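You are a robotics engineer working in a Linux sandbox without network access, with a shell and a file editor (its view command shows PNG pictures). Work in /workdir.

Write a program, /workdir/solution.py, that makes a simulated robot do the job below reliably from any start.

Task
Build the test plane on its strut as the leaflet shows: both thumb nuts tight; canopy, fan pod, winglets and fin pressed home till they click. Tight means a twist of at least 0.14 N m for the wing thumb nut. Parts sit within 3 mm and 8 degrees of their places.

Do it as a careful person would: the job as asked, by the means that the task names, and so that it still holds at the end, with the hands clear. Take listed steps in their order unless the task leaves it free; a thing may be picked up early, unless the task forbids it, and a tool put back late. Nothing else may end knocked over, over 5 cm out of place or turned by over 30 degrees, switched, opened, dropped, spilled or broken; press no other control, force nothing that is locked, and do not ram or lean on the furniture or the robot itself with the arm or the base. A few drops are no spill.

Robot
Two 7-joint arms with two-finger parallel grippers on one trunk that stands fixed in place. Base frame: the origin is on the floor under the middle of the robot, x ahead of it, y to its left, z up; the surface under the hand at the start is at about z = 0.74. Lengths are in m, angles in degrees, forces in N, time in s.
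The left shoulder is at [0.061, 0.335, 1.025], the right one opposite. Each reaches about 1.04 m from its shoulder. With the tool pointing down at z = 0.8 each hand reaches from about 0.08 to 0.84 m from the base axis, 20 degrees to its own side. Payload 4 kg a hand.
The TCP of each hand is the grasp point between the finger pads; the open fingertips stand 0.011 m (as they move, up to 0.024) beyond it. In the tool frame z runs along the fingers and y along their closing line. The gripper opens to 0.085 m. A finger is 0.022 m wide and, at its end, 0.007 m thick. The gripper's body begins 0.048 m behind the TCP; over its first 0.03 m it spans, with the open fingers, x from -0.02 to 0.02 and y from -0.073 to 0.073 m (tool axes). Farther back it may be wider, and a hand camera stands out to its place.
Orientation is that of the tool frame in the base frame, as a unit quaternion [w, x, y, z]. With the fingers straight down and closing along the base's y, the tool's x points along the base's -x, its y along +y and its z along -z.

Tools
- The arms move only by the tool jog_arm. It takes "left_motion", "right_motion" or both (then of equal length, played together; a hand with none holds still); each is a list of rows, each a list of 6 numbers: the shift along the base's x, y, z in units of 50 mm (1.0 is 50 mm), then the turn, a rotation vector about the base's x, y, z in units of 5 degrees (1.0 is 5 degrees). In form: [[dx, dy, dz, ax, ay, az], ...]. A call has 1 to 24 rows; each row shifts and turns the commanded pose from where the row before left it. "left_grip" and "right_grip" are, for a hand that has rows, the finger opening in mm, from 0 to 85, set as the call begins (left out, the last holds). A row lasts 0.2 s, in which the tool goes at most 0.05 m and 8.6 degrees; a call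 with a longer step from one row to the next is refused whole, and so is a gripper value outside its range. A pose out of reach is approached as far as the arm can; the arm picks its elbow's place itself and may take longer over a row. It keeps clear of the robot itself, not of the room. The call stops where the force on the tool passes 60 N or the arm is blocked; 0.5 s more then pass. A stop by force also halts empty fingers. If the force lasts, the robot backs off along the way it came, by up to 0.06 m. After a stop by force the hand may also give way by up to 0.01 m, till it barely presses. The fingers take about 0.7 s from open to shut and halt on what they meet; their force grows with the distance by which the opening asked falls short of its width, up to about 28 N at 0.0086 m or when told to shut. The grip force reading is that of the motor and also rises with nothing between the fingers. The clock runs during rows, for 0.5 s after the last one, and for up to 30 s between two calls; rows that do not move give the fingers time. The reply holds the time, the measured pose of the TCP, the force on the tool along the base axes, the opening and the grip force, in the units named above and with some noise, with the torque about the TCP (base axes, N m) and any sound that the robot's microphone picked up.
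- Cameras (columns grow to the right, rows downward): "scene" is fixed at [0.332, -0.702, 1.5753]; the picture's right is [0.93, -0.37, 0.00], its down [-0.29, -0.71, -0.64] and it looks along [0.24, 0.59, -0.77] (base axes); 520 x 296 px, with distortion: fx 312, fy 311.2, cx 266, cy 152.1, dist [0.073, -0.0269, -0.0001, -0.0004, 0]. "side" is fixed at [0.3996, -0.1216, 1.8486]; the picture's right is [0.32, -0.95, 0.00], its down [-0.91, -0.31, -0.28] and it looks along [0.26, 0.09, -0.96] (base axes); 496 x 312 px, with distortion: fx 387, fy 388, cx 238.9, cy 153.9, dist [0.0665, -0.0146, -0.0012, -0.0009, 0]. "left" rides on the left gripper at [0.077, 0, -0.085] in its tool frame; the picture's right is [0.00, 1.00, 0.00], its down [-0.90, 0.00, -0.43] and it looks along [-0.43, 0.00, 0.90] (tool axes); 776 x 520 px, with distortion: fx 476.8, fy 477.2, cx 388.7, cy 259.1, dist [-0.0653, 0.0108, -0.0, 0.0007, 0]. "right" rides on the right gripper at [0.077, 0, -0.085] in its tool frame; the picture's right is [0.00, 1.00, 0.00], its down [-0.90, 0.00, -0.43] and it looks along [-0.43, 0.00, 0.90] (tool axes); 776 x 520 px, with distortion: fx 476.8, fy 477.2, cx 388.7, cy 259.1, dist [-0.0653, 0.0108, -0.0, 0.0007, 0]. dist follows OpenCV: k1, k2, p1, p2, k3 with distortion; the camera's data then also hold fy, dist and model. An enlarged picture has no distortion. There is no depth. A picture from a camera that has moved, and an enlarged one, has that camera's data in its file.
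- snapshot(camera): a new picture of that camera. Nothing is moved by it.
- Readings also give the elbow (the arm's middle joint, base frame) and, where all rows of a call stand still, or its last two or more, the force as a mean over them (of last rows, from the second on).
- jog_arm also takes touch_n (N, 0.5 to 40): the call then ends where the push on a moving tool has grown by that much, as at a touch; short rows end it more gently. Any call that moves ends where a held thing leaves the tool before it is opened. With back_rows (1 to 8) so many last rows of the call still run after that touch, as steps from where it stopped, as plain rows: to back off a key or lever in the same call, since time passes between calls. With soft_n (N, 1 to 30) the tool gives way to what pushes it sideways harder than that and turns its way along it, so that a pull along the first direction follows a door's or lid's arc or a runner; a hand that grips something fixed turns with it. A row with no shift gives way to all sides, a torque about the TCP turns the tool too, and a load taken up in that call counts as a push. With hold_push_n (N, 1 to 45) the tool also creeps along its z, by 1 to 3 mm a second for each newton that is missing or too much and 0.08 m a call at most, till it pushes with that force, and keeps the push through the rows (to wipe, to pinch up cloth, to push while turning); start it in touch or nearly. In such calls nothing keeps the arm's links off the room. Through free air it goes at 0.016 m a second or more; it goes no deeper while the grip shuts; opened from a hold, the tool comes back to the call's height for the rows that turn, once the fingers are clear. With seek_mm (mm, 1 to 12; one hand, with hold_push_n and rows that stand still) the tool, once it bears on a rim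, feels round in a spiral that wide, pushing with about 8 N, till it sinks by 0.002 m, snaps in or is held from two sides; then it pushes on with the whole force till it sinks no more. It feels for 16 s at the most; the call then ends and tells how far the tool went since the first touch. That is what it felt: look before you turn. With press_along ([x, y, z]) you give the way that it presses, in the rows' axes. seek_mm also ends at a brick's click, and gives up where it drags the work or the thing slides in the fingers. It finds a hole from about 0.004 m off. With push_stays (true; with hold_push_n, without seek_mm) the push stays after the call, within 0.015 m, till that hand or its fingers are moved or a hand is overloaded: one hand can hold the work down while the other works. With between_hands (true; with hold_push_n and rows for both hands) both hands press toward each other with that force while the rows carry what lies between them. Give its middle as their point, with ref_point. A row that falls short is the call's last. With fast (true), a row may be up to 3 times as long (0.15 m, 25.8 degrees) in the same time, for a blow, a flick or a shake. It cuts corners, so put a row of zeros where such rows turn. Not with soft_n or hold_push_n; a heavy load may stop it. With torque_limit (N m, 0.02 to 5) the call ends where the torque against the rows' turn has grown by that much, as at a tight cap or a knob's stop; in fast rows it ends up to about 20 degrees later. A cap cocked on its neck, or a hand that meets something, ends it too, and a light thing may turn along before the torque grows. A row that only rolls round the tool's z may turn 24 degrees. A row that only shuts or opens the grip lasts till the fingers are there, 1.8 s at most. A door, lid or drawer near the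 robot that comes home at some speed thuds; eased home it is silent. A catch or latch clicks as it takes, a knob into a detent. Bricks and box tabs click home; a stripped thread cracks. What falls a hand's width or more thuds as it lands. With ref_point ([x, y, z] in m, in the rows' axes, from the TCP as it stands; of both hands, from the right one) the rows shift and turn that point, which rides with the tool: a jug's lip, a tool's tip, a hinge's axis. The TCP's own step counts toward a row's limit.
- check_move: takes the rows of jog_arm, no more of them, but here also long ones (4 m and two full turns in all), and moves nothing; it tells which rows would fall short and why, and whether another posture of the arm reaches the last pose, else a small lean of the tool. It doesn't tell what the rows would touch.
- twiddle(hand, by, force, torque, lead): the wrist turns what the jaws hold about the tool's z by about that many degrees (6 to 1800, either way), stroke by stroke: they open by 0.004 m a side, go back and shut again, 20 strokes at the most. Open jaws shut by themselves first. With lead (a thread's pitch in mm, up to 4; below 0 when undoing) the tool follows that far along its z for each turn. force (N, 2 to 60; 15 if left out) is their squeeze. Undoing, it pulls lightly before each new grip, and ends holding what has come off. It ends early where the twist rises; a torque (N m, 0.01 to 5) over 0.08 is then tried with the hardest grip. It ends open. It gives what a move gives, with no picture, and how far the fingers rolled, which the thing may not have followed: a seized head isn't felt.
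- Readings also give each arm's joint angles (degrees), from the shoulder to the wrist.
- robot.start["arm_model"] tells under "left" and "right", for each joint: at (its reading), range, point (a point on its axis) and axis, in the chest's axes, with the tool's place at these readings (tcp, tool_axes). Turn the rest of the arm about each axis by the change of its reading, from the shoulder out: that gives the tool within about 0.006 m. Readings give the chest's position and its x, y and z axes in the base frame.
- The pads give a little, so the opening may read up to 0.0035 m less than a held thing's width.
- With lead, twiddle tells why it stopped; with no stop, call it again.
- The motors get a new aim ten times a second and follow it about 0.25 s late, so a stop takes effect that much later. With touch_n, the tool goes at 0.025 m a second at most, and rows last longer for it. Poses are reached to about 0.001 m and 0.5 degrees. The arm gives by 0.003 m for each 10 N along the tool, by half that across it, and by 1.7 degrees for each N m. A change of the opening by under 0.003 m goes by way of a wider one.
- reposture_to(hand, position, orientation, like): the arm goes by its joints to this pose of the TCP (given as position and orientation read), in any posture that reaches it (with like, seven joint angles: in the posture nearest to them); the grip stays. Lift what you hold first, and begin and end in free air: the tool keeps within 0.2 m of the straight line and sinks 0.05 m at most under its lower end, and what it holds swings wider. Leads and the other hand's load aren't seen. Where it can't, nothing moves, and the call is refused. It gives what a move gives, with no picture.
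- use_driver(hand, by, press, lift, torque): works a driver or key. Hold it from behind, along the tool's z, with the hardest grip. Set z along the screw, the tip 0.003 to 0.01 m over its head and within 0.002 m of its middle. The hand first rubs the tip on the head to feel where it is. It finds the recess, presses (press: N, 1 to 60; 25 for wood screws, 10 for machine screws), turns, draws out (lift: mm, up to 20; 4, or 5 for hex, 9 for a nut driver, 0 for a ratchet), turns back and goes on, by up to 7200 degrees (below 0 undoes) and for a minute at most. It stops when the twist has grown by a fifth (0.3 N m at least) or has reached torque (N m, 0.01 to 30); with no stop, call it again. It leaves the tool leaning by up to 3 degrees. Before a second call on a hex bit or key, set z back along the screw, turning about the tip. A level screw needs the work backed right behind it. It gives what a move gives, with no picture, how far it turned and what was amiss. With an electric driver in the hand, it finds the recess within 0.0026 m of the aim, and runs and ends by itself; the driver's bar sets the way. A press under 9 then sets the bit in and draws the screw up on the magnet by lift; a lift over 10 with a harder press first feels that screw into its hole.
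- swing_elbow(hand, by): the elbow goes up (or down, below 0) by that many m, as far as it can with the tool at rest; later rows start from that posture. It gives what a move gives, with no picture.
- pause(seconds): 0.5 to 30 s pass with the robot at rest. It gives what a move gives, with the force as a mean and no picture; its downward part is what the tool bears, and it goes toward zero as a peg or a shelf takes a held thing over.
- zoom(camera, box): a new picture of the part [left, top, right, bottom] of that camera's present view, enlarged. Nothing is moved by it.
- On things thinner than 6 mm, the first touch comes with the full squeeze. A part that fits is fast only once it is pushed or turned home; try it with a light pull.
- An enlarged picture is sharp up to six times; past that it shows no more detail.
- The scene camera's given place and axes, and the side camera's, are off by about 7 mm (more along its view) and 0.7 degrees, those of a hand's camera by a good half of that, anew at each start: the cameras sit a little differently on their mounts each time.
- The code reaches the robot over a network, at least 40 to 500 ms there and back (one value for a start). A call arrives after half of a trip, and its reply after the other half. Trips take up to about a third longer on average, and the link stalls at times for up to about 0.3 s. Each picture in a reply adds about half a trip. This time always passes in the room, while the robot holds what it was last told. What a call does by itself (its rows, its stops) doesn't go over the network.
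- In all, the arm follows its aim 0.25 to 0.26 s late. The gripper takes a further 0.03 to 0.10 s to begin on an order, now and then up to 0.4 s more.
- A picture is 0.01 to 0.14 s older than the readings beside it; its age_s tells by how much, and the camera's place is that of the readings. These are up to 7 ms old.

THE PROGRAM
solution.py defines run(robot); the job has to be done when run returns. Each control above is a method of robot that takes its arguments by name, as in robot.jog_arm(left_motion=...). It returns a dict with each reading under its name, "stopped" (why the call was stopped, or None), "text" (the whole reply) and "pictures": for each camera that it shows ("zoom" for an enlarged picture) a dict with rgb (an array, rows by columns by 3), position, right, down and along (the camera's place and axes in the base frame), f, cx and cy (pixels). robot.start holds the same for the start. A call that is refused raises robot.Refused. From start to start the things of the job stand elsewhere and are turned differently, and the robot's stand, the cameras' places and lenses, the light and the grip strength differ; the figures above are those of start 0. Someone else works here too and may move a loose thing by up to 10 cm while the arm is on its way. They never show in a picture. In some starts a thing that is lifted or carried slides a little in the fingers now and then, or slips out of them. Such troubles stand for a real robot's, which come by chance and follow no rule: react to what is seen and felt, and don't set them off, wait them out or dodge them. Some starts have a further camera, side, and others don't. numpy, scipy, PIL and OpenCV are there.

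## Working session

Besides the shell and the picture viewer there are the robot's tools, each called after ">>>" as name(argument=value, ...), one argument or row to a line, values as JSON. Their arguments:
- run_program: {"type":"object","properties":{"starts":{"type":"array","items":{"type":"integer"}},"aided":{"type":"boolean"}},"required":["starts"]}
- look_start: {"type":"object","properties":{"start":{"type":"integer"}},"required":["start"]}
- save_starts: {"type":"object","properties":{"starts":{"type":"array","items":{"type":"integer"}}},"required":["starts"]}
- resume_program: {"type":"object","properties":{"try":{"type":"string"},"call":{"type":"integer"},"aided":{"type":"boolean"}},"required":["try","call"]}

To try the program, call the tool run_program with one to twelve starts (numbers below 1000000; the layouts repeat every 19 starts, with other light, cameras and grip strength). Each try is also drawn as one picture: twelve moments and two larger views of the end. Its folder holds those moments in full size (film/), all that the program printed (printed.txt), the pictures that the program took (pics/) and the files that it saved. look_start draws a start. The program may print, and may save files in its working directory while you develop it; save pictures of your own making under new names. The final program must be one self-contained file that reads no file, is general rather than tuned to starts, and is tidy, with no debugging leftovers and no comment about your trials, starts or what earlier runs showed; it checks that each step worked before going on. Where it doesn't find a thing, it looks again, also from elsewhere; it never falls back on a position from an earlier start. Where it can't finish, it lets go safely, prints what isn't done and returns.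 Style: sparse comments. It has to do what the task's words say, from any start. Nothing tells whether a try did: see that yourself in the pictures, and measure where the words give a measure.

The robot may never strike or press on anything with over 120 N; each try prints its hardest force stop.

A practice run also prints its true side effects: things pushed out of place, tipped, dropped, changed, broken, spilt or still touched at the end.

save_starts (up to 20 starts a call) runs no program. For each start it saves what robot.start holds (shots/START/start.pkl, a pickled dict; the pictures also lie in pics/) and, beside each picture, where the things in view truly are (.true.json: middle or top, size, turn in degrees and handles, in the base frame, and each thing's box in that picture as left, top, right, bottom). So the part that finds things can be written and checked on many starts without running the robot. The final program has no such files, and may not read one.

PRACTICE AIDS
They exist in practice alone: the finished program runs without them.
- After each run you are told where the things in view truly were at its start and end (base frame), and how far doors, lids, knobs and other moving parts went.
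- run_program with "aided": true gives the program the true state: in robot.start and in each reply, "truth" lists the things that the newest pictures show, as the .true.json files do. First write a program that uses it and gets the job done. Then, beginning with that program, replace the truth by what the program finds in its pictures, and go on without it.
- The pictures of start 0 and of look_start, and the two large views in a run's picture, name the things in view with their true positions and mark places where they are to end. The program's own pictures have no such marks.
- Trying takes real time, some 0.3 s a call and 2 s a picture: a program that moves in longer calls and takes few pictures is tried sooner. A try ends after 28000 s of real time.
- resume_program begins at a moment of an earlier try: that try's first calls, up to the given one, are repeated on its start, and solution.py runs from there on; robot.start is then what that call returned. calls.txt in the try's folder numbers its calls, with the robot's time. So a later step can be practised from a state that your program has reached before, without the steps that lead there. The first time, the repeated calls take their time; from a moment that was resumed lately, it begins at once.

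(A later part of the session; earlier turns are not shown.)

View /workdir/runs/002_start1/pics/000_side.png

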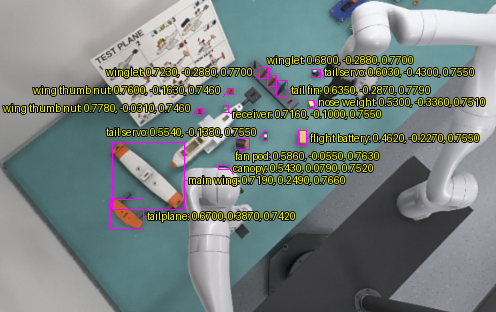

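```bash
cd /workdir; cat > tab.py <<'E'
import json,glob,pickle
import numpy as np
for s in range(19):
    th={}
    best=[]
    for f in glob.glob(f'shots/{s}/pics/*.true.json'):
        t=json.load(open(f))['things']
        if len(t)>len(best): best=t
    d=pickle.load(open(f'shots/{s}/start.pkl','rb'))
    print('==',s,list(d['pictures']),d['left_position'],d['right_position'],d['chest position'], d['pictures']['left']['rgb'].shape, d['pictures']['left']['f'])
    print('  '+'; '.join(f"{t['name']} {t['centre']} {t['yaw']} t{t['tilt']}" for t in best))
E
python3 tab.py
python3 -c "
from PIL import Image
import os
W,H=520,312
for cam in ['scene','side']:
    im=Image.new('RGB',(W*4,H*5))
    for s in range(19):
        f=f'shots/{s}/pics/000_{cam}.png'
        if os.path.exists(f): im.paste(Image.open(f),(s%4*W,s//4*H))
    im.save(f'pics/all_{cam}.png')
"
```

```text
== 0 ['scene', 'right', 'left', 'side'] [0.5364, 0.0876, 1.0224] [0.4522, -0.3787, 1.1113] [0.0001, 0.0001, 1.0247] (520, 776, 3) 476.8
  nose weight [0.581, -0.482, 0.751] 27.0 t0; flight battery [0.765, -0.431, 0.755] -153.0 t0; receiver [0.858, -0.317, 0.755] -164.0 t0; tail servo [0.728, -0.216, 0.755] 81.0 t0; tail servo [0.529, -0.204, 0.755] -107.0 t0; main wing [0.518, 0.138, 0.752] -100.0 t0; tailplane [0.559, 0.302, 0.742] -66.0 t0; aerial [0.765, -0.285, 0.776] -90.0 t0; canopy [0.795, 0.069, 0.752] -122.0 t0; fan pod [0.726, -0.134, 0.763] 46.0 t0; tail fin [0.635, -0.287, 0.779] -90.0 t0; wing thumb nut [0.589, 0.039, 0.746] 69.0 t0; wing thumb nut [0.566, -0.365, 0.746] -115.0 t0; winglet [0.68, -0.288, 0.77] -90.0 t0; winglet [0.723, -0.288, 0.77] -90.0 t0
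== 1 ['scene', 'right', 'left', 'side'] [0.4288, 0.1669, 1.0742] [0.4564, -0.2959, 1.0528] [0.0001, 0.0002, 1.0249] (520, 776, 3) 476.8
  nose weight [0.53, -0.336, 0.751] 60.0 t0; flight battery [0.462, -0.227, 0.755] -44.0 t0; receiver [0.716, -0.1, 0.755] -128.0 t0; tail servo [0.603, -0.43, 0.755] -155.0 t0; tail servo [0.554, -0.138, 0.755] -46.0 t0; main wing [0.719, 0.249, 0.766] -84.0 t0; tailplane [0.67, 0.387, 0.742] -82.0 t0; aerial [0.765, -0.285, 0.776] -90.0 t0; canopy [0.543, 0.079, 0.752] 126.0 t0; fan pod [0.586, -0.055, 0.763] 32.0 t0; tail fin [0.635, -0.287, 0.779] -90.0 t0; wing thumb nut [0.76, -0.163, 0.746] 28.0 t0; wing thumb nut [0.778, -0.031, 0.746] 43.0 t0; winglet [0.68, -0.288, 0.77] -90.0 t0; winglet [0.723, -0.288, 0.77] -90.0 t0
== 2 ['scene', 'right', 'left', 'side'] [0.4243, 0.4037, 1.1153] [0.3761, -0.009, 1.1108] [-0.0001, 0.0001, 1.025] (520, 776, 3) 476.8
  nose weight [0.757, 0.115, 0.751] -5.0 t0; flight battery [0.601, 0.069, 0.755] -9.0 t0; receiver [0.727, 0.057, 0.755] 129.0 t0; tail servo [0.356, 0.083, 0.755] -99.0 t0; tail servo [0.498, 0.296, 0.755] -128.0 t0; main wing [0.471, 0.498, 0.752] 127.0 t0; tailplane [0.667, 0.772, 0.753] -64.0 t34; aerial [0.715, 0.165, 0.776] -90.0 t0; canopy [0.7, 0.556, 0.752] -87.0 t0; fan pod [0.512, -0.006, 0.763] -36.0 t0; tail fin [0.585, 0.163, 0.779] -90.0 t0; wing thumb nut [0.727, 0.275, 0.746] 143.0 t0; wing thumb nut [0.662, 0.314, 0.746] 157.0 t0; winglet [0.63, 0.162, 0.77] -90.0 t0; winglet [0.673, 0.162, 0.77] -90.0 t0
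== 3 ['scene', 'right', 'left', 'side'] [0.3751, 0.0284, 1.0205] [0.435, -0.326, 1.0608] [0.0, -0.0001, 1.0249] (520, 776, 3) 476.8
  nose weight [0.555, -0.209, 0.751] -5.0 t0; flight battery [0.524, -0.057, 0.755] -173.0 t0; receiver [0.458, -0.477, 0.755] 34.0 t0; tail servo [0.556, -0.111, 0.755] -76.0 t0; tail servo [0.516, -0.212, 0.755] -111.0 t0; main wing [0.625, 0.255, 0.766] -90.0 t0; tailplane [0.533, 0.373, 0.742] -60.0 t0; aerial [0.715, -0.285, 0.776] -90.0 t0; canopy [0.461, 0.089, 0.752] 19.0 t0; fan pod [0.713, -0.498, 0.763] -30.0 t0; tail fin [0.585, -0.287, 0.779] -90.0 t0; wing thumb nut [0.516, 0.024, 0.746] 139.0 t0; wing thumb nut [0.628, -0.381, 0.746] 120.0 t0; winglet [0.63, -0.288, 0.77] -90.0 t0; winglet [0.673, -0.288, 0.77] -90.0 t0
== 4 ['scene', 'right', 'left', 'side'] [0.4471, 0.1065, 1.05] [0.5247, -0.361, 1.043] [-0.0001, -0.0001, 1.0248] (520, 776, 3) 476.8
  nose weight [0.446, -0.179, 0.751] 57.0 t0; flight battery [0.49, -0.522, 0.755] 28.0 t0; receiver [0.7, -0.283, 0.755] -97.0 t0; tail servo [0.817, -0.436, 0.755] 69.0 t0; tail servo [0.483, -0.239, 0.755] 88.0 t0; main wing [0.625, 0.155, 0.766] -90.0 t0; tailplane [0.674, 0.285, 0.742] -89.0 t0; aerial [0.715, -0.385, 0.776] -90.0 t0; canopy [0.44, 0.038, 0.752] -39.0 t0; fan pod [0.523, -0.055, 0.763] -112.0 t0; tail fin [0.585, -0.387, 0.779] -90.0 t0; wing thumb nut [0.537, -0.124, 0.746] -143.0 t0; wing thumb nut [0.714, -0.005, 0.746] 172.0 t0; winglet [0.63, -0.388, 0.77] -90.0 t0; winglet [0.673, -0.388, 0.77] -90.0 t0
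== 5 ['scene', 'right', 'left', 'side'] [0.4301, 0.1628, 1.1105] [0.5053, -0.2001, 1.0558] [0.0001, 0.0001, 1.0249] (520, 776, 3) 476.8
  nose weight [0.707, -0.117, 0.751] 133.0 t0; flight battery [0.748, -0.025, 0.755] -73.0 t0; receiver [0.645, -0.126, 0.755] -30.0 t0; tail servo [0.556, -0.325, 0.755] 93.0 t0; tail servo [0.653, -0.315, 0.755] 83.0 t0; main wing [0.542, 0.311, 0.761] 98.0 t21; tailplane [0.562, 0.442, 0.742] -75.0 t0; aerial [0.765, -0.185, 0.776] -90.0 t0; canopy [0.576, -0.009, 0.752] 57.0 t0; fan pod [0.497, -0.269, 0.763] -74.0 t0; tail fin [0.635, -0.187, 0.779] -90.0 t0; wing thumb nut [0.404, -0.169, 0.746] -173.0 t0; winglet [0.68, -0.189, 0.77] -90.0 t0; winglet [0.723, -0.189, 0.77] -90.0 t0
== 6 ['scene', 'right', 'left', 'side'] [0.454, 0.0727, 1.0751] [0.5198, -0.4701, 1.047] [0.0, -0.0001, 1.0249] (520, 776, 3) 476.8
  nose weight [0.402, -0.315, 0.751] 10.0 t0; flight battery [0.525, -0.148, 0.755] 48.0 t0; receiver [0.675, -0.426, 0.755] 171.0 t0; tail servo [0.513, -0.315, 0.755] 91.0 t0; tail servo [0.709, -0.56, 0.755] -45.0 t0; main wing [0.508, 0.074, 0.752] -164.0 t0; tailplane [0.632, 0.334, 0.742] -103.0 t0; aerial [0.765, -0.335, 0.776] -90.0 t0; canopy [0.559, -0.233, 0.752] -176.0 t0; fan pod [0.52, -0.397, 0.763] -130.0 t0; tail fin [0.635, -0.337, 0.779] -90.0 t0; wing thumb nut [0.596, -0.122, 0.746] -11.0 t0; wing thumb nut [0.778, -0.253, 0.746] 36.0 t0; winglet [0.68, -0.338, 0.77] -90.0 t0; winglet [0.723, -0.338, 0.77] -90.0 t0; sensor board [0.6, -0.765, 0.761] -90.0 t0
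== 7 ['scene', 'right', 'left', 'side'] [0.3762, 0.0082, 1.0338] [0.4402, -0.3186, 1.125] [-0.0, 0.0001, 1.0249] (520, 776, 3) 476.8
  nose weight [0.724, -0.563, 0.751] 15.0 t0; flight battery [0.599, -0.507, 0.755] 41.0 t0; receiver [0.527, -0.279, 0.755] 83.0 t0; tail servo [0.713, -0.211, 0.755] -1.0 t0; tail servo [0.706, -0.303, 0.755] 84.0 t0; main wing [0.675, 0.155, 0.766] -90.0 t0; tailplane [0.649, 0.258, 0.756] -93.0 t0; aerial [0.765, -0.385, 0.776] -90.0 t0; canopy [0.415, -0.043, 0.752] 137.0 t0; fan pod [0.513, -0.529, 0.763] -102.0 t0; tail fin [0.635, -0.387, 0.779] -90.0 t0; wing thumb nut [0.561, -0.091, 0.746] -27.0 t0; wing thumb nut [0.77, -0.17, 0.746] 55.0 t0; winglet [0.68, -0.388, 0.77] -90.0 t0; winglet [0.723, -0.388, 0.77] -90.0 t0
== 8 ['scene', 'right', 'left', 'side'] [0.407, 0.2142, 1.0908] [0.3141, -0.565, 1.0819] [0.0, -0.0001, 1.0249] (520, 776, 3) 476.8
  nose weight [0.861, -0.191, 0.751] 38.0 t0; flight battery [0.444, -0.424, 0.755] 86.0 t0; receiver [0.546, -0.383, 0.755] 44.0 t0; tail servo [0.453, -0.109, 0.755] -81.0 t0; tail servo [0.646, -0.42, 0.755] 66.0 t0; main wing [0.718, 0.181, 0.76] 1.0 t3; tailplane [0.573, 0.364, 0.75] -98.0 t23; aerial [0.715, -0.235, 0.776] -90.0 t0; canopy [0.451, 0.16, 0.752] 180.0 t0; fan pod [0.398, -0.126, 0.763] -107.0 t0; tail fin [0.585, -0.237, 0.779] -90.0 t0; wing thumb nut [0.505, -0.122, 0.746] 107.0 t0; wing thumb nut [0.485, 0.096, 0.746] 96.0 t0; winglet [0.63, -0.238, 0.77] -90.0 t0; winglet [0.673, -0.238, 0.77] -90.0 t0; sensor board [0.55, -0.665, 0.761] -90.0 t0
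== 9 ['scene', 'right', 'left', 'side'] [0.4992, 0.3796, 1.1001] [0.4463, -0.1108, 1.1146] [0.0, -0.0001, 1.025] (520, 776, 3) 476.8
  nose weight [0.66, -0.318, 0.751] 7.0 t0; flight battery [0.727, -0.01, 0.755] -115.0 t0; receiver [0.578, -0.312, 0.755] -128.0 t0; tail servo [0.762, -0.196, 0.755] -129.0 t0; tail servo [0.37, 0.013, 0.755] -72.0 t0; main wing [0.625, 0.405, 0.766] -90.0 t0; tailplane [0.649, 0.544, 0.742] -117.0 t0; aerial [0.715, -0.135, 0.776] -90.0 t0; canopy [0.479, 0.024, 0.752] -33.0 t0; fan pod [0.516, 0.248, 0.763] -57.0 t0; tail fin [0.585, -0.137, 0.779] -90.0 t0; wing thumb nut [0.373, -0.139, 0.746] -109.0 t0; wing thumb nut [0.728, 0.196, 0.746] 90.0 t0; winglet [0.63, -0.138, 0.77] -90.0 t0; winglet [0.673, -0.138, 0.77] -90.0 t0
== 10 ['scene', 'right', 'left', 'side'] [0.4457, 0.1135, 1.0542] [0.4787, -0.2575, 1.0792] [-0.0002, -0.0, 1.0248] (520, 776, 3) 476.8
  nose weight [0.718, -0.301, 0.751] -71.0 t0; flight battery [0.384, -0.16, 0.755] -47.0 t0; receiver [0.745, -0.365, 0.755] 5.0 t0; tail servo [0.759, -0.108, 0.755] 36.0 t0; tail servo [0.376, -0.299, 0.755] -105.0 t0; main wing [0.67, 0.201, 0.752] 130.0 t0; tailplane [0.511, 0.409, 0.742] -67.0 t0; aerial [0.715, -0.235, 0.776] -90.0 t0; canopy [0.387, 0.165, 0.752] 107.0 t0; fan pod [0.557, -0.079, 0.763] 139.0 t0; tail fin [0.585, -0.237, 0.779] -90.0 t0; wing thumb nut [0.649, -0.169, 0.746] -138.0 t0; wing thumb nut [0.798, -0.305, 0.746] 34.0 t0; winglet [0.63, -0.238, 0.77] -90.0 t0; winglet [0.673, -0.238, 0.77] -90.0 t0
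== 11 ['scene', 'right', 'left', 'side'] [0.4499, 0.0948, 1.0753] [0.4653, -0.2807, 1.0265] [0.0001, 0.0, 1.0248] (520, 776, 3) 476.8
  nose weight [0.502, -0.304, 0.751] -117.0 t0; flight battery [0.68, -0.348, 0.755] -94.0 t0; receiver [0.493, -0.39, 0.755] 32.0 t0; tail servo [0.682, -0.17, 0.755] -152.0 t0; tail servo [0.542, -0.41, 0.755] -148.0 t0; main wing [0.72, 0.022, 0.752] -170.0 t0; tailplane [0.625, 0.38, 0.751] -124.0 t9; aerial [0.715, -0.235, 0.776] -90.0 t0; canopy [0.532, 0.133, 0.752] 105.0 t0; fan pod [0.553, -0.027, 0.763] -4.0 t0; tail fin [0.585, -0.237, 0.779] -90.0 t0; wing thumb nut [0.401, 0.161, 0.746] -21.0 t0; wing thumb nut [0.41, -0.241, 0.746] -129.0 t0; winglet [0.63, -0.238, 0.77] -90.0 t0; winglet [0.673, -0.238, 0.77] -90.0 t0
== 12 ['scene', 'right', 'left', 'side'] [0.4004, 0.2259, 1.1] [0.421, -0.1849, 1.1077] [-0.0001, -0.0001, 1.0249] (520, 776, 3) 476.8
  nose weight [0.751, 0.014, 0.751] -135.0 t0; flight battery [0.72, -0.385, 0.755] 9.0 t0; receiver [0.512, -0.333, 0.755] -108.0 t0; tail servo [0.407, -0.144, 0.755] 21.0 t0; tail servo [0.57, -0.125, 0.755] 44.0 t0; main wing [0.552, 0.099, 0.752] -144.0 t0; tailplane [0.734, 0.435, 0.754] -90.0 t11; aerial [0.765, -0.185, 0.776] -90.0 t0; canopy [0.6, 0.513, 0.752] -168.0 t0; fan pod [0.472, -0.22, 0.763] -55.0 t0; tail fin [0.635, -0.187, 0.779] -90.0 t0; wing thumb nut [0.605, -0.279, 0.746] -73.0 t0; wing thumb nut [0.565, -0.075, 0.746] -157.0 t0; winglet [0.68, -0.189, 0.77] -90.0 t0; winglet [0.723, -0.189, 0.77] -90.0 t0
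== 13 ['scene', 'right', 'left', 'side'] [0.5215, 0.1532, 1.035] [0.3954, -0.2348, 1.1038] [-0.0, -0.0002, 1.0249] (520, 776, 3) 476.8
  nose weight [0.681, -0.236, 0.751] 41.0 t0; flight battery [0.685, -0.414, 0.755] 36.0 t0; receiver [0.488, -0.432, 0.755] -127.0 t0; tail servo [0.77, -0.09, 0.755] 22.0 t0; tail servo [0.816, -0.404, 0.755] 132.0 t0; main wing [0.625, 0.205, 0.766] -90.0 t0; tailplane [0.712, 0.318, 0.742] -115.0 t0; aerial [0.715, -0.335, 0.776] -90.0 t0; canopy [0.524, 0.044, 0.752] -23.0 t0; fan pod [0.444, -0.307, 0.763] -147.0 t0; tail fin [0.585, -0.337, 0.779] -90.0 t0; wing thumb nut [0.537, -0.039, 0.746] 20.0 t0; wing thumb nut [0.411, 0.018, 0.746] -180.0 t0; winglet [0.63, -0.338, 0.77] -90.0 t0; winglet [0.673, -0.338, 0.77] -90.0 t0
== 14 ['scene', 'right', 'left', 'side'] [0.4277, 0.1685, 1.1147] [0.4699, -0.2738, 1.0499] [0.0, -0.0002, 1.0247] (520, 776, 3) 476.8
  nose weight [0.394, -0.085, 0.751] 179.0 t0; flight battery [0.655, -0.162, 0.755] -84.0 t0; receiver [0.558, -0.177, 0.755] 93.0 t0; tail servo [0.763, -0.244, 0.755] -36.0 t0; tail servo [0.43, -0.482, 0.755] -143.0 t0; main wing [0.563, 0.274, 0.765] 81.0 t0; tailplane [0.608, 0.409, 0.742] -67.0 t0; aerial [0.715, -0.285, 0.776] -90.0 t0; canopy [0.478, -0.015, 0.752] 171.0 t0; fan pod [0.774, -0.32, 0.763] 33.0 t0; tail fin [0.585, -0.287, 0.779] -90.0 t0; wing thumb nut [0.762, -0.12, 0.746] -95.0 t0; wing thumb nut [0.526, -0.095, 0.746] 71.0 t0; winglet [0.63, -0.288, 0.77] -90.0 t0; winglet [0.673, -0.288, 0.77] -90.0 t0
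== 15 ['scene', 'right', 'left', 'side'] [0.4466, 0.1091, 1.1137] [0.4904, -0.3909, 1.0515] [0.0001, -0.0001, 1.0247] (520, 776, 3) 476.8
  nose weight [0.403, -0.191, 0.751] 30.0 t0; flight battery [0.51, -0.335, 0.755] 130.0 t0; receiver [0.758, -0.185, 0.755] -28.0 t0; tail servo [0.845, -0.355, 0.755] 91.0 t0; tail servo [0.505, -0.427, 0.755] -2.0 t0; main wing [0.675, 0.255, 0.766] -90.0 t0; tailplane [0.757, 0.344, 0.751] -110.0 t8; aerial [0.765, -0.285, 0.776] -90.0 t0; canopy [0.522, -0.157, 0.752] 116.0 t0; fan pod [0.834, -0.435, 0.763] 73.0 t0; tail fin [0.635, -0.287, 0.779] -90.0 t0; wing thumb nut [0.899, -0.269, 0.746] 164.0 t0; wing thumb nut [0.721, -0.136, 0.746] 117.0 t0; winglet [0.68, -0.288, 0.77] -90.0 t0; winglet [0.723, -0.288, 0.77] -90.0 t0
== 16 ['scene', 'right', 'left', 'side'] [0.442, 0.1261, 1.0956] [0.4562, -0.3582, 1.0902] [0.0001, -0.0, 1.0249] (520, 776, 3) 476.8
  nose weight [0.611, -0.345, 0.751] 109.0 t0; flight battery [0.673, -0.382, 0.755] -29.0 t0; receiver [0.428, -0.286, 0.755] 159.0 t0; tail servo [0.604, -0.454, 0.755] 58.0 t0; tail servo [0.708, -0.133, 0.755] 145.0 t0; main wing [0.675, 0.255, 0.766] -90.0 t0; tailplane [0.576, 0.375, 0.742] -61.0 t0; aerial [0.765, -0.285, 0.776] -90.0 t0; canopy [0.552, 0.151, 0.752] -135.0 t0; fan pod [0.767, -0.02, 0.763] 30.0 t0; tail fin [0.635, -0.287, 0.779] -90.0 t0; wing thumb nut [0.513, 0.024, 0.746] 171.0 t0; wing thumb nut [0.52, -0.173, 0.746] 0.0 t0; winglet [0.68, -0.288, 0.77] -90.0 t0; winglet [0.723, -0.288, 0.77] -90.0 t0
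== 17 ['scene', 'right', 'left', 'side'] [0.5428, 0.0255, 1.0626] [0.4703, -0.4756, 1.1122] [-0.0001, 0.0, 1.0248] (520, 776, 3) 476.8
  nose weight [0.694, -0.37, 0.751] -149.0 t0; flight battery [0.528, -0.073, 0.755] 49.0 t0; receiver [0.528, -0.141, 0.755] 14.0 t0; tail servo [0.567, -0.381, 0.755] -66.0 t0; tail servo [0.827, -0.335, 0.755] 112.0 t0; main wing [0.731, 0.142, 0.752] 6.0 t0; tailplane [0.809, 0.34, 0.742] -103.0 t0; aerial [0.765, -0.285, 0.776] -90.0 t0; canopy [0.576, 0.099, 0.752] 96.0 t0; fan pod [0.757, -0.447, 0.763] -8.0 t0; tail fin [0.635, -0.287, 0.779] -90.0 t0; wing thumb nut [0.58, -0.164, 0.746] -17.0 t0; wing thumb nut [0.434, -0.402, 0.746] 23.0 t0; winglet [0.68, -0.289, 0.77] -90.0 t0; winglet [0.723, -0.289, 0.77] -90.0 t0; sensor board [0.6, -0.715, 0.761] -90.0 t0
== 18 ['scene', 'right', 'left', 'side'] [0.5416, 0.0445, 1.0965] [0.4869, -0.3942, 1.0449] [0.0001, 0.0, 1.0248] (520, 776, 3) 476.8
  nose weight [0.754, -0.451, 0.751] 10.0 t0; flight battery [0.717, -0.118, 0.755] 86.0 t0; receiver [0.549, -0.014, 0.755] -127.0 t0; tail servo [0.551, -0.325, 0.755] -54.0 t0; tail servo [0.395, -0.128, 0.755] 149.0 t0; main wing [0.625, 0.305, 0.766] -90.0 t0; tailplane [0.621, 0.403, 0.756] -85.0 t0; aerial [0.715, -0.235, 0.776] -90.0 t0; canopy [0.529, -0.113, 0.752] 2.0 t0; fan pod [0.711, -0.189, 0.763] -77.0 t0; tail fin [0.585, -0.237, 0.779] -90.0 t0; wing thumb nut [0.696, 0.078, 0.746] 134.0 t0; wing thumb nut [0.734, -0.362, 0.746] 33.0 t0; winglet [0.63, -0.238, 0.77] -90.0 t0; winglet [0.673, -0.238, 0.77] -90.0 t0; sensor board [0.55, -0.665, 0.761] -90.0 t0
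```

View /workdir/pics/all_side.png

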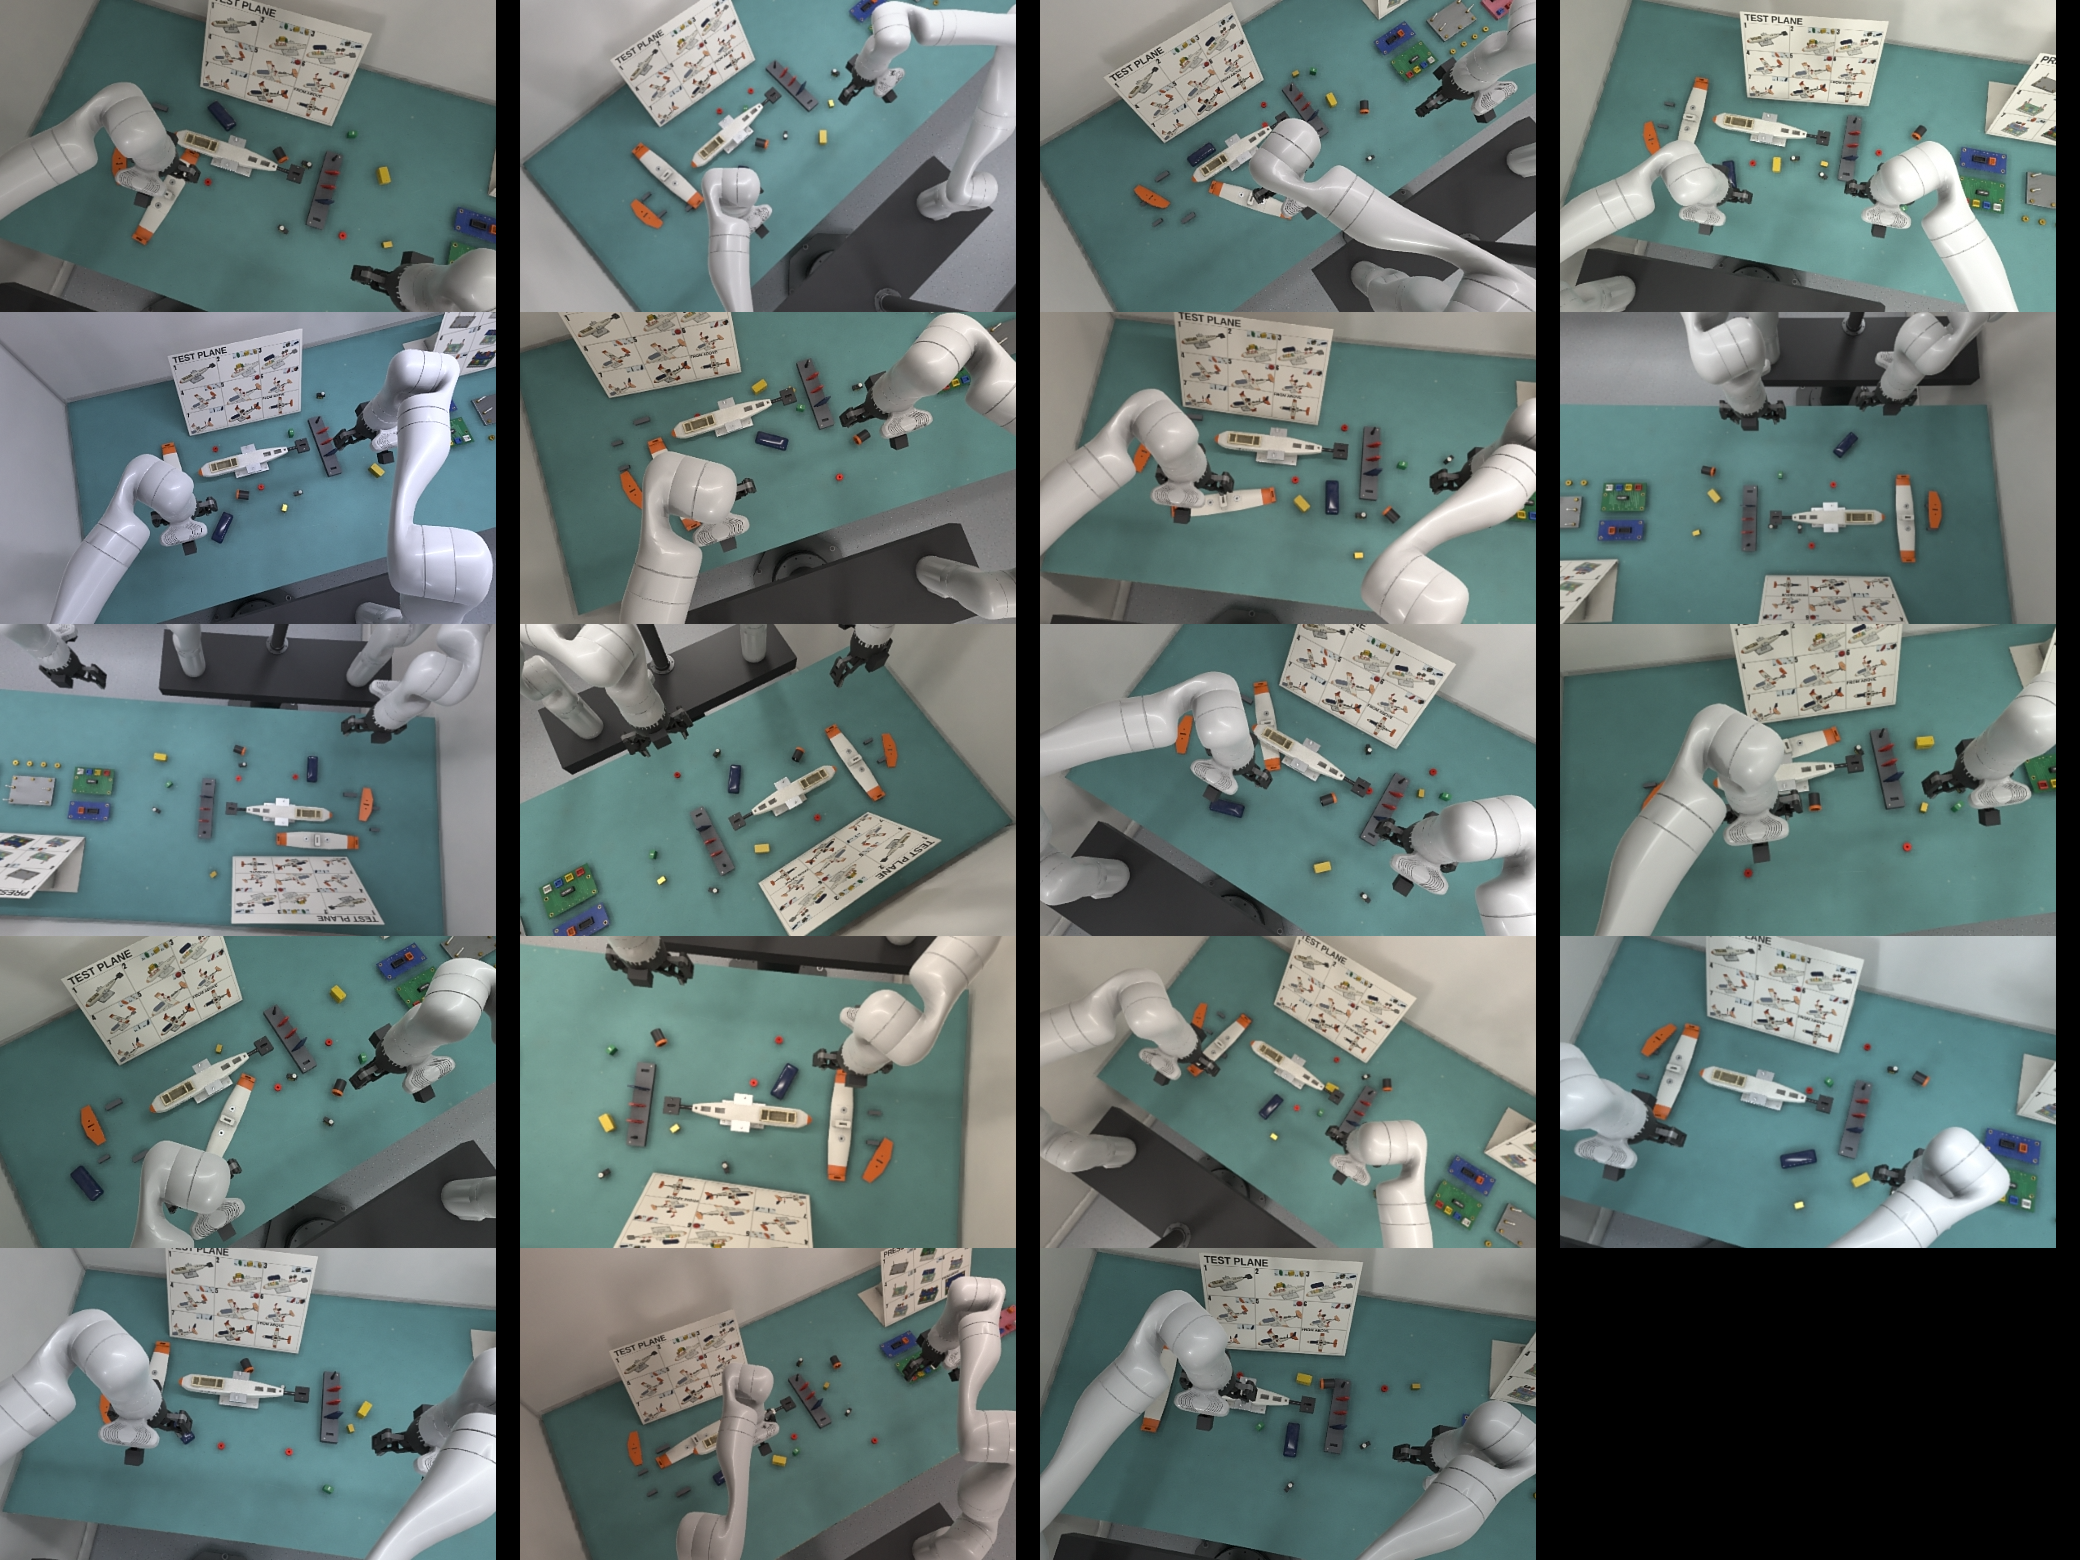

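```bash
cd /workdir; cat > base.py <<'E'
import numpy as np, cv2, os, sys, pickle, time
from scipy.spatial.transform import Rotation as Rot
from PIL import Image
DOWN=np.diag([-1.,1.,-1.])
def rz(a): return Rot.from_euler('z',a,degrees=True).as_matrix()
def ry(a): return Rot.from_euler('y',a,degrees=True).as_matrix()
def rx(a): return Rot.from_euler('x',a,degrees=True).as_matrix()
def qmat(q): return Rot.from_quat([q[1],q[2],q[3],q[0]]).as_matrix()
class Bot:
    def __init__(s,robot):
        s.r=robot; s.last=robot.start
        s.p={h:np.array(s.last[h+'_position']) for h in('left','right')}
        s.R={h:qmat(s.last[h+'_orientation']) for h in('left','right')}
    def go(s,h,p,R=None,grip=None,step=0.045,**kw):
        p=np.array(p,float); R=s.R[h] if R is None else R
        d=p-s.p[h]; w=Rot.from_matrix(R@s.R[h].T).as_rotvec(degrees=True)
        n=int(max(1,np.ceil(np.linalg.norm(d)/step),np.ceil(np.linalg.norm(w)/8)))
        row=list(d/n/0.05)+list(w/n/5)
        while n>0:
            k=min(n,24); n-=k
            a={h+'_motion':[row]*k}
            if grip is not None: a[h+'_grip']=grip
            s.last=s.r.jog_arm(**a,**kw)
        s.p[h]=p; s.R[h]=R
        return s.last
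def save(name,pic):
    Image.fromarray(pic['rgb']).save(name+'.png')
    pickle.dump(pic,open(name+'.pkl','wb'))
E
cat > explore1.py <<'E'
def run(robot):
    print(os.getcwd(), os.listdir('.'), os.path.exists('/workdir/base.py'))
    b=Bot(robot)
    r=b.go('left',[0.70,-0.04,1.02],ry(-25)@DOWN)
    print(r['text']); print(r.keys(), r['pictures'].keys())
    r=robot.snapshot(camera='left'); print(r['text']); print(r.keys())
    for i,box in enumerate([[130,0,390,174],[260,0,520,174],[390,0,650,174]]):
        pass
    r=b.go('left',[0.62,-0.04,1.10],ry(-30)@DOWN)
    r=robot.snapshot(camera='left')
    r=robot.zoom(camera='left',box=[200,100,580,360]); print(r['text'], {k:v for k,v in r['pictures']['zoom'].items() if k!='rgb'}, r['pictures']['zoom']['rgb'].shape)
E
cat base.py explore1.py > solution.py
```

```text
(no output)
```

>>> run_program(
  starts=[0],
  aided=true,
)

```text
start 0: the program ran to its end; ended at 5 s after 5 calls; force stops 0; side effects: none; picture: runs/003_start0/film.png
truly, at the start (base frame, m): nose weight middle [0.581, -0.482, 0.751], turned 27.0 degrees; flight battery middle [0.765, -0.431, 0.755], turned -153.0 degrees; receiver middle [0.858, -0.317, 0.755], turned -164.0 degrees; tail servo middle [0.728, -0.216, 0.755], turned 81.0 degrees; tail servo middle [0.529, -0.204, 0.755], turned -107.0 degrees; main wing middle [0.518, 0.138, 0.752], turned -100.0 degrees; tailplane middle [0.559, 0.302, 0.742], turned -66.0 degrees; aerial middle [0.765, -0.285, 0.776], turned -90.0 degrees; canopy middle [0.795, 0.069, 0.752], turned -122.0 degrees; fan pod middle [0.726, -0.134, 0.763], turned 46.0 degrees; tail fin middle [0.635, -0.287, 0.779], turned -90.0 degrees; wing thumb nut middle [0.589, 0.039,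 0.746], turned 69.0 degrees; wing thumb nut middle [0.566, -0.365, 0.746], turned -115.0 degrees; winglet middle [0.68, -0.288, 0.77], turned -90.0 degrees; winglet middle [0.723, -0.288, 0.77], turned -90.0 degrees
truly, at the end (base frame, m): nose weight middle [0.581, -0.482, 0.751], turned 27.0 degrees; flight battery middle [0.765, -0.431, 0.755], turned -153.0 degrees; receiver middle [0.858, -0.317, 0.755], turned -164.0 degrees; tail servo middle [0.728, -0.216, 0.755], turned 81.0 degrees; tail servo middle [0.529, -0.204, 0.755], turned -107.0 degrees; main wing middle [0.518, 0.138, 0.752], turned -100.0 degrees; tailplane middle [0.559, 0.302, 0.742], turned -66.0 degrees; aerial middle [0.765, -0.285, 0.776], turned -90.0 degrees; canopy middle [0.795, 0.069, 0.752], turned -122.0 degrees; fan pod middle [0.726, -0.134, 0.763], turned 46.0 degrees; tail fin middle [0.635, -0.287, 0.779], turned -90.0 degrees; wing thumb nut middle [0.589, 0.039, 0.746], turned 69.0 degrees; wing thumb nut middle [0.566, -0.365, 0.746], turned -115.0 degrees; winglet middle [0.68, -0.288, 0.77], turned -90.0 degrees; winglet middle [0.723, -0.288, 0.77], turned -90.0 degrees; leaflet middle [0.963, -0.044, 0.873], turned -89.0 degrees
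/workdir/runs/003_start0 ['.link', 'solution.py', 'printed.txt', 'pics'] True
t: 1.8
left_position: [0.7005, -0.0416, 1.0202]
left_orientation: [0.216, 0.003, 0.976, 0.002]
left_ft_force: [0.7, 0.0, 0.9]
left_moment: [-0.01, 0.08, 0.03]
left_grip_width: 0.0852
left_grasp_force: 0.0
left_joint angles: [29.6, 50.4, -20.5, 40.5, 33.2, 73.0, 135.1]
left_elbow: [0.3423, 0.1762, 1.2945]
right_position: [0.4522, -0.3788, 1.1114]
right_orientation: [0.001, -0.001, 1.0, -0.001]
right_ft_force: [0.4, 0.3, 0.6]
right_moment: [-0.02, 0.0, 0.0]
right_grip_width: 0.0855
right_grasp_force: 0.1
right_joint angles: [46.8, 23.2, 81.7, 83.7, -22.9, 92.5, -146.9]
right_elbow: [0.1854, -0.2117, 1.4104]
left joints allow a turn about the tool's z of: [40.0, -330.0]
chest position: [0.0001, 0.0001, 1.0247]
chest axes: [[1.0, 0.0, 0.0], [0.0, 1.0, 0.0], [0.0, 0.0, 1.0]]
dict_keys(['stopped', 'text', 't', 'left_position', 'left_orientation', 'left_ft_force', 'left_moment', 'left_grip_width', 'left_grasp_force', 'left_joint angles', 'left_elbow', 'right_position', 'right_orientation', 'right_ft_force', 'right_moment', 'right_grip_width', 'right_grasp_force', 'right_joint angles', 'right_elbow', "left joints allow a turn about the tool's z of", 'chest position', 'chest axes', 'truth', 'pictures']) dict_keys([])
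taken
dict_keys(['stopped', 'text', 'taken', 'truth', 'pictures'])
1.97 times; it has an f, cx and cy of its own {'position': array([ 0.5105, -0.0399,  1.1343]), 'right': array([7.0e-04, 1.0e+00, 3.1e-03]), 'down': array([ 0.5659, -0.0029,  0.8244]), 'along': array([ 0.8244,  0.0011, -0.5659]), 'f': 938.1, 'cx': 385.6, 'cy': 318.3, 'age_s': 0.123} (519, 776, 3)
```

```bash
cd /workdir; ls -R runs/003_start0; cat runs/003_start0/calls.txt
```

```text
runs/003_start0:
calls.txt
film
film.png
pics
printed.txt
solution.py

runs/003_start0/film:
00_0s.png
01_0s.png
02_0s.png
03_0s.png
04_0s.png
05_0s.png
06_5s.png
07_5s.png
08_5s.png
09_5s.png
10_5s.png
11_5s.png

runs/003_start0/pics:
000_left.json
000_left.png
000_right.json
000_right.png
000_scene.json
000_scene.png
000_side.json
000_side.png
002_left.json
002_left.png
004_left.json
004_left.png
005_zoom.json
005_zoom.png
1 1.8 s jog_arm
2 2.1 s snapshot
3 3.8 s jog_arm
4 4.1 s snapshot
5 4.6 s zoom
```

View /workdir/runs/003_start0/pics/005_zoom.png

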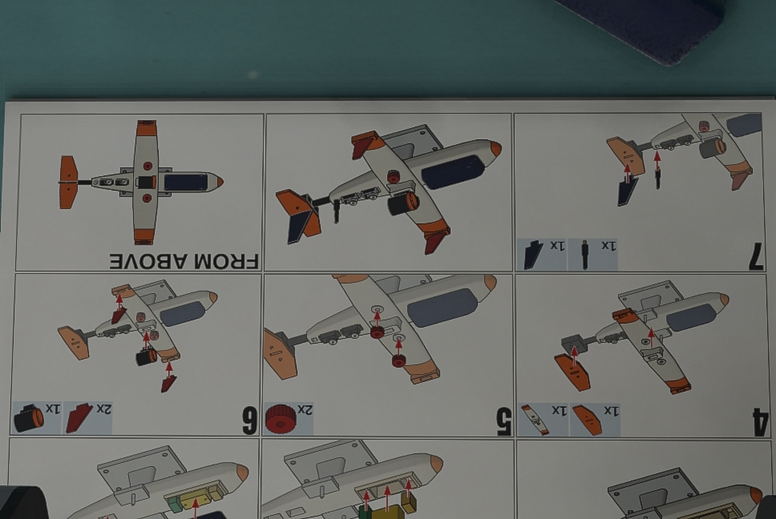

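View /workdir/runs/003_start0/pics/004_left.png

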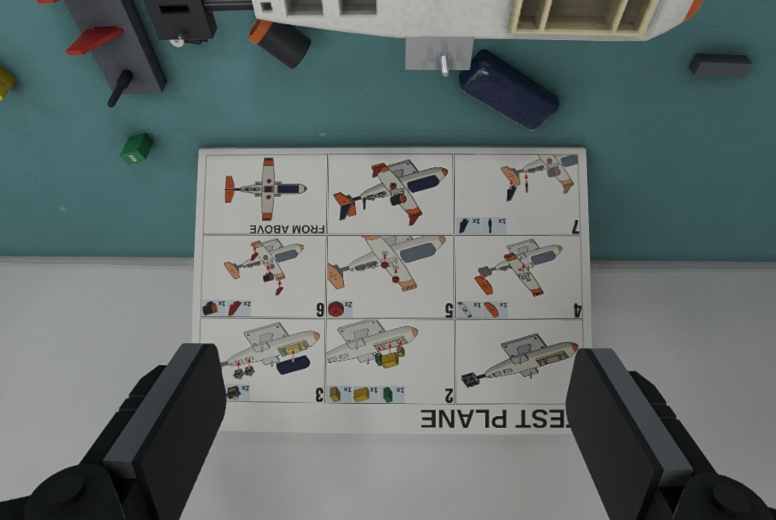

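```bash
cd /workdir; cat > explore1.py <<'E'
def run(robot):
    b=Bot(robot)
    r=b.go('left',[0.62,-0.04,1.10],ry(-30)@DOWN)
    xs=[(455,585),(325,457),(197,329)]; ys=[(318,406),(234,322),(150,238)]
    for j in range(3):
        for i in range(3):
            r=robot.zoom(camera='left',box=[xs[i][0],ys[j][0],xs[i][1],ys[j][1]])
            Image.fromarray(r['pictures']['zoom']['rgb'][::-1,::-1]).save(f'leaf{j*3+i+1}.png')
E
cat base.py explore1.py > solution.py
```

```text
(no output)
```

>>> run_program(
  starts=[0],
)

```text
start 0: the program ran to its end; ended at 9 s after 10 calls; force stops 0; side effects: none; picture: runs/004_start0/film.png
truly, at the start (base frame, m): nose weight middle [0.581, -0.482, 0.751], turned 27.0 degrees; flight battery middle [0.765, -0.431, 0.755], turned -153.0 degrees; receiver middle [0.858, -0.317, 0.755], turned -164.0 degrees; tail servo middle [0.728, -0.216, 0.755], turned 81.0 degrees; tail servo middle [0.529, -0.204, 0.755], turned -107.0 degrees; main wing middle [0.518, 0.138, 0.752], turned -100.0 degrees; tailplane middle [0.559, 0.302, 0.742], turned -66.0 degrees; aerial middle [0.765, -0.285, 0.776], turned -90.0 degrees; canopy middle [0.795, 0.069, 0.752], turned -122.0 degrees; fan pod middle [0.726, -0.134, 0.763], turned 46.0 degrees; tail fin middle [0.635, -0.287, 0.779], turned -90.0 degrees; wing thumb nut middle [0.589, 0.039, 0.746], turned 69.0 degrees; wing thumb nut middle [0.566, -0.365, 0.746], turned -115.0 degrees; winglet middle [0.68, -0.288, 0.77], turned -90.0 degrees; winglet middle [0.723, -0.288, 0.77], turned -90.0 degrees
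truly, at the end (base frame, m): nose weight middle [0.581, -0.482, 0.751], turned 27.0 degrees; flight battery middle [0.765, -0.431, 0.755], turned -153.0 degrees; receiver middle [0.858, -0.317, 0.755], turned -164.0 degrees; tail servo middle [0.728, -0.216, 0.755], turned 81.0 degrees; tail servo middle [0.529, -0.204, 0.755], turned -107.0 degrees; main wing middle [0.518, 0.138, 0.752], turned -100.0 degrees; tailplane middle [0.559, 0.302, 0.742], turned -66.0 degrees; aerial middle [0.765, -0.285, 0.776], turned -90.0 degrees; canopy middle [0.795, 0.069, 0.752], turned -122.0 degrees; fan pod middle [0.726, -0.134, 0.763], turned 46.0 degrees; tail fin middle [0.635, -0.287, 0.779], turned -90.0 degrees; wing thumb nut middle [0.589, 0.039, 0.746], turned 69.0 degrees; wing thumb nut middle [0.566, -0.365, 0.746], turned -115.0 degrees; winglet middle [0.68, -0.288, 0.77], turned -90.0 degrees; winglet middle [0.723, -0.288, 0.77], turned -90.0 degrees; leaflet middle [0.963, -0.044, 0.873], turned -89.0 degrees
```

```bash
cd /workdir; python3 -c "
from PIL import Image
for k,ids in enumerate([(2,3,4,5),(6,7,8,9)]):
    im=Image.new('RGB',(776*2,530*2))
    for n,i in enumerate(ids):
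        a=Image.open(f'runs/004_start0/leaf{i}.png').point(lambda v:min(255,int(v*1.6)))
        im.paste(a,(n%2*776,n//2*530))
    im.save(f'pics/leaf_{k}.png')
"
```

```text
(no output)
```

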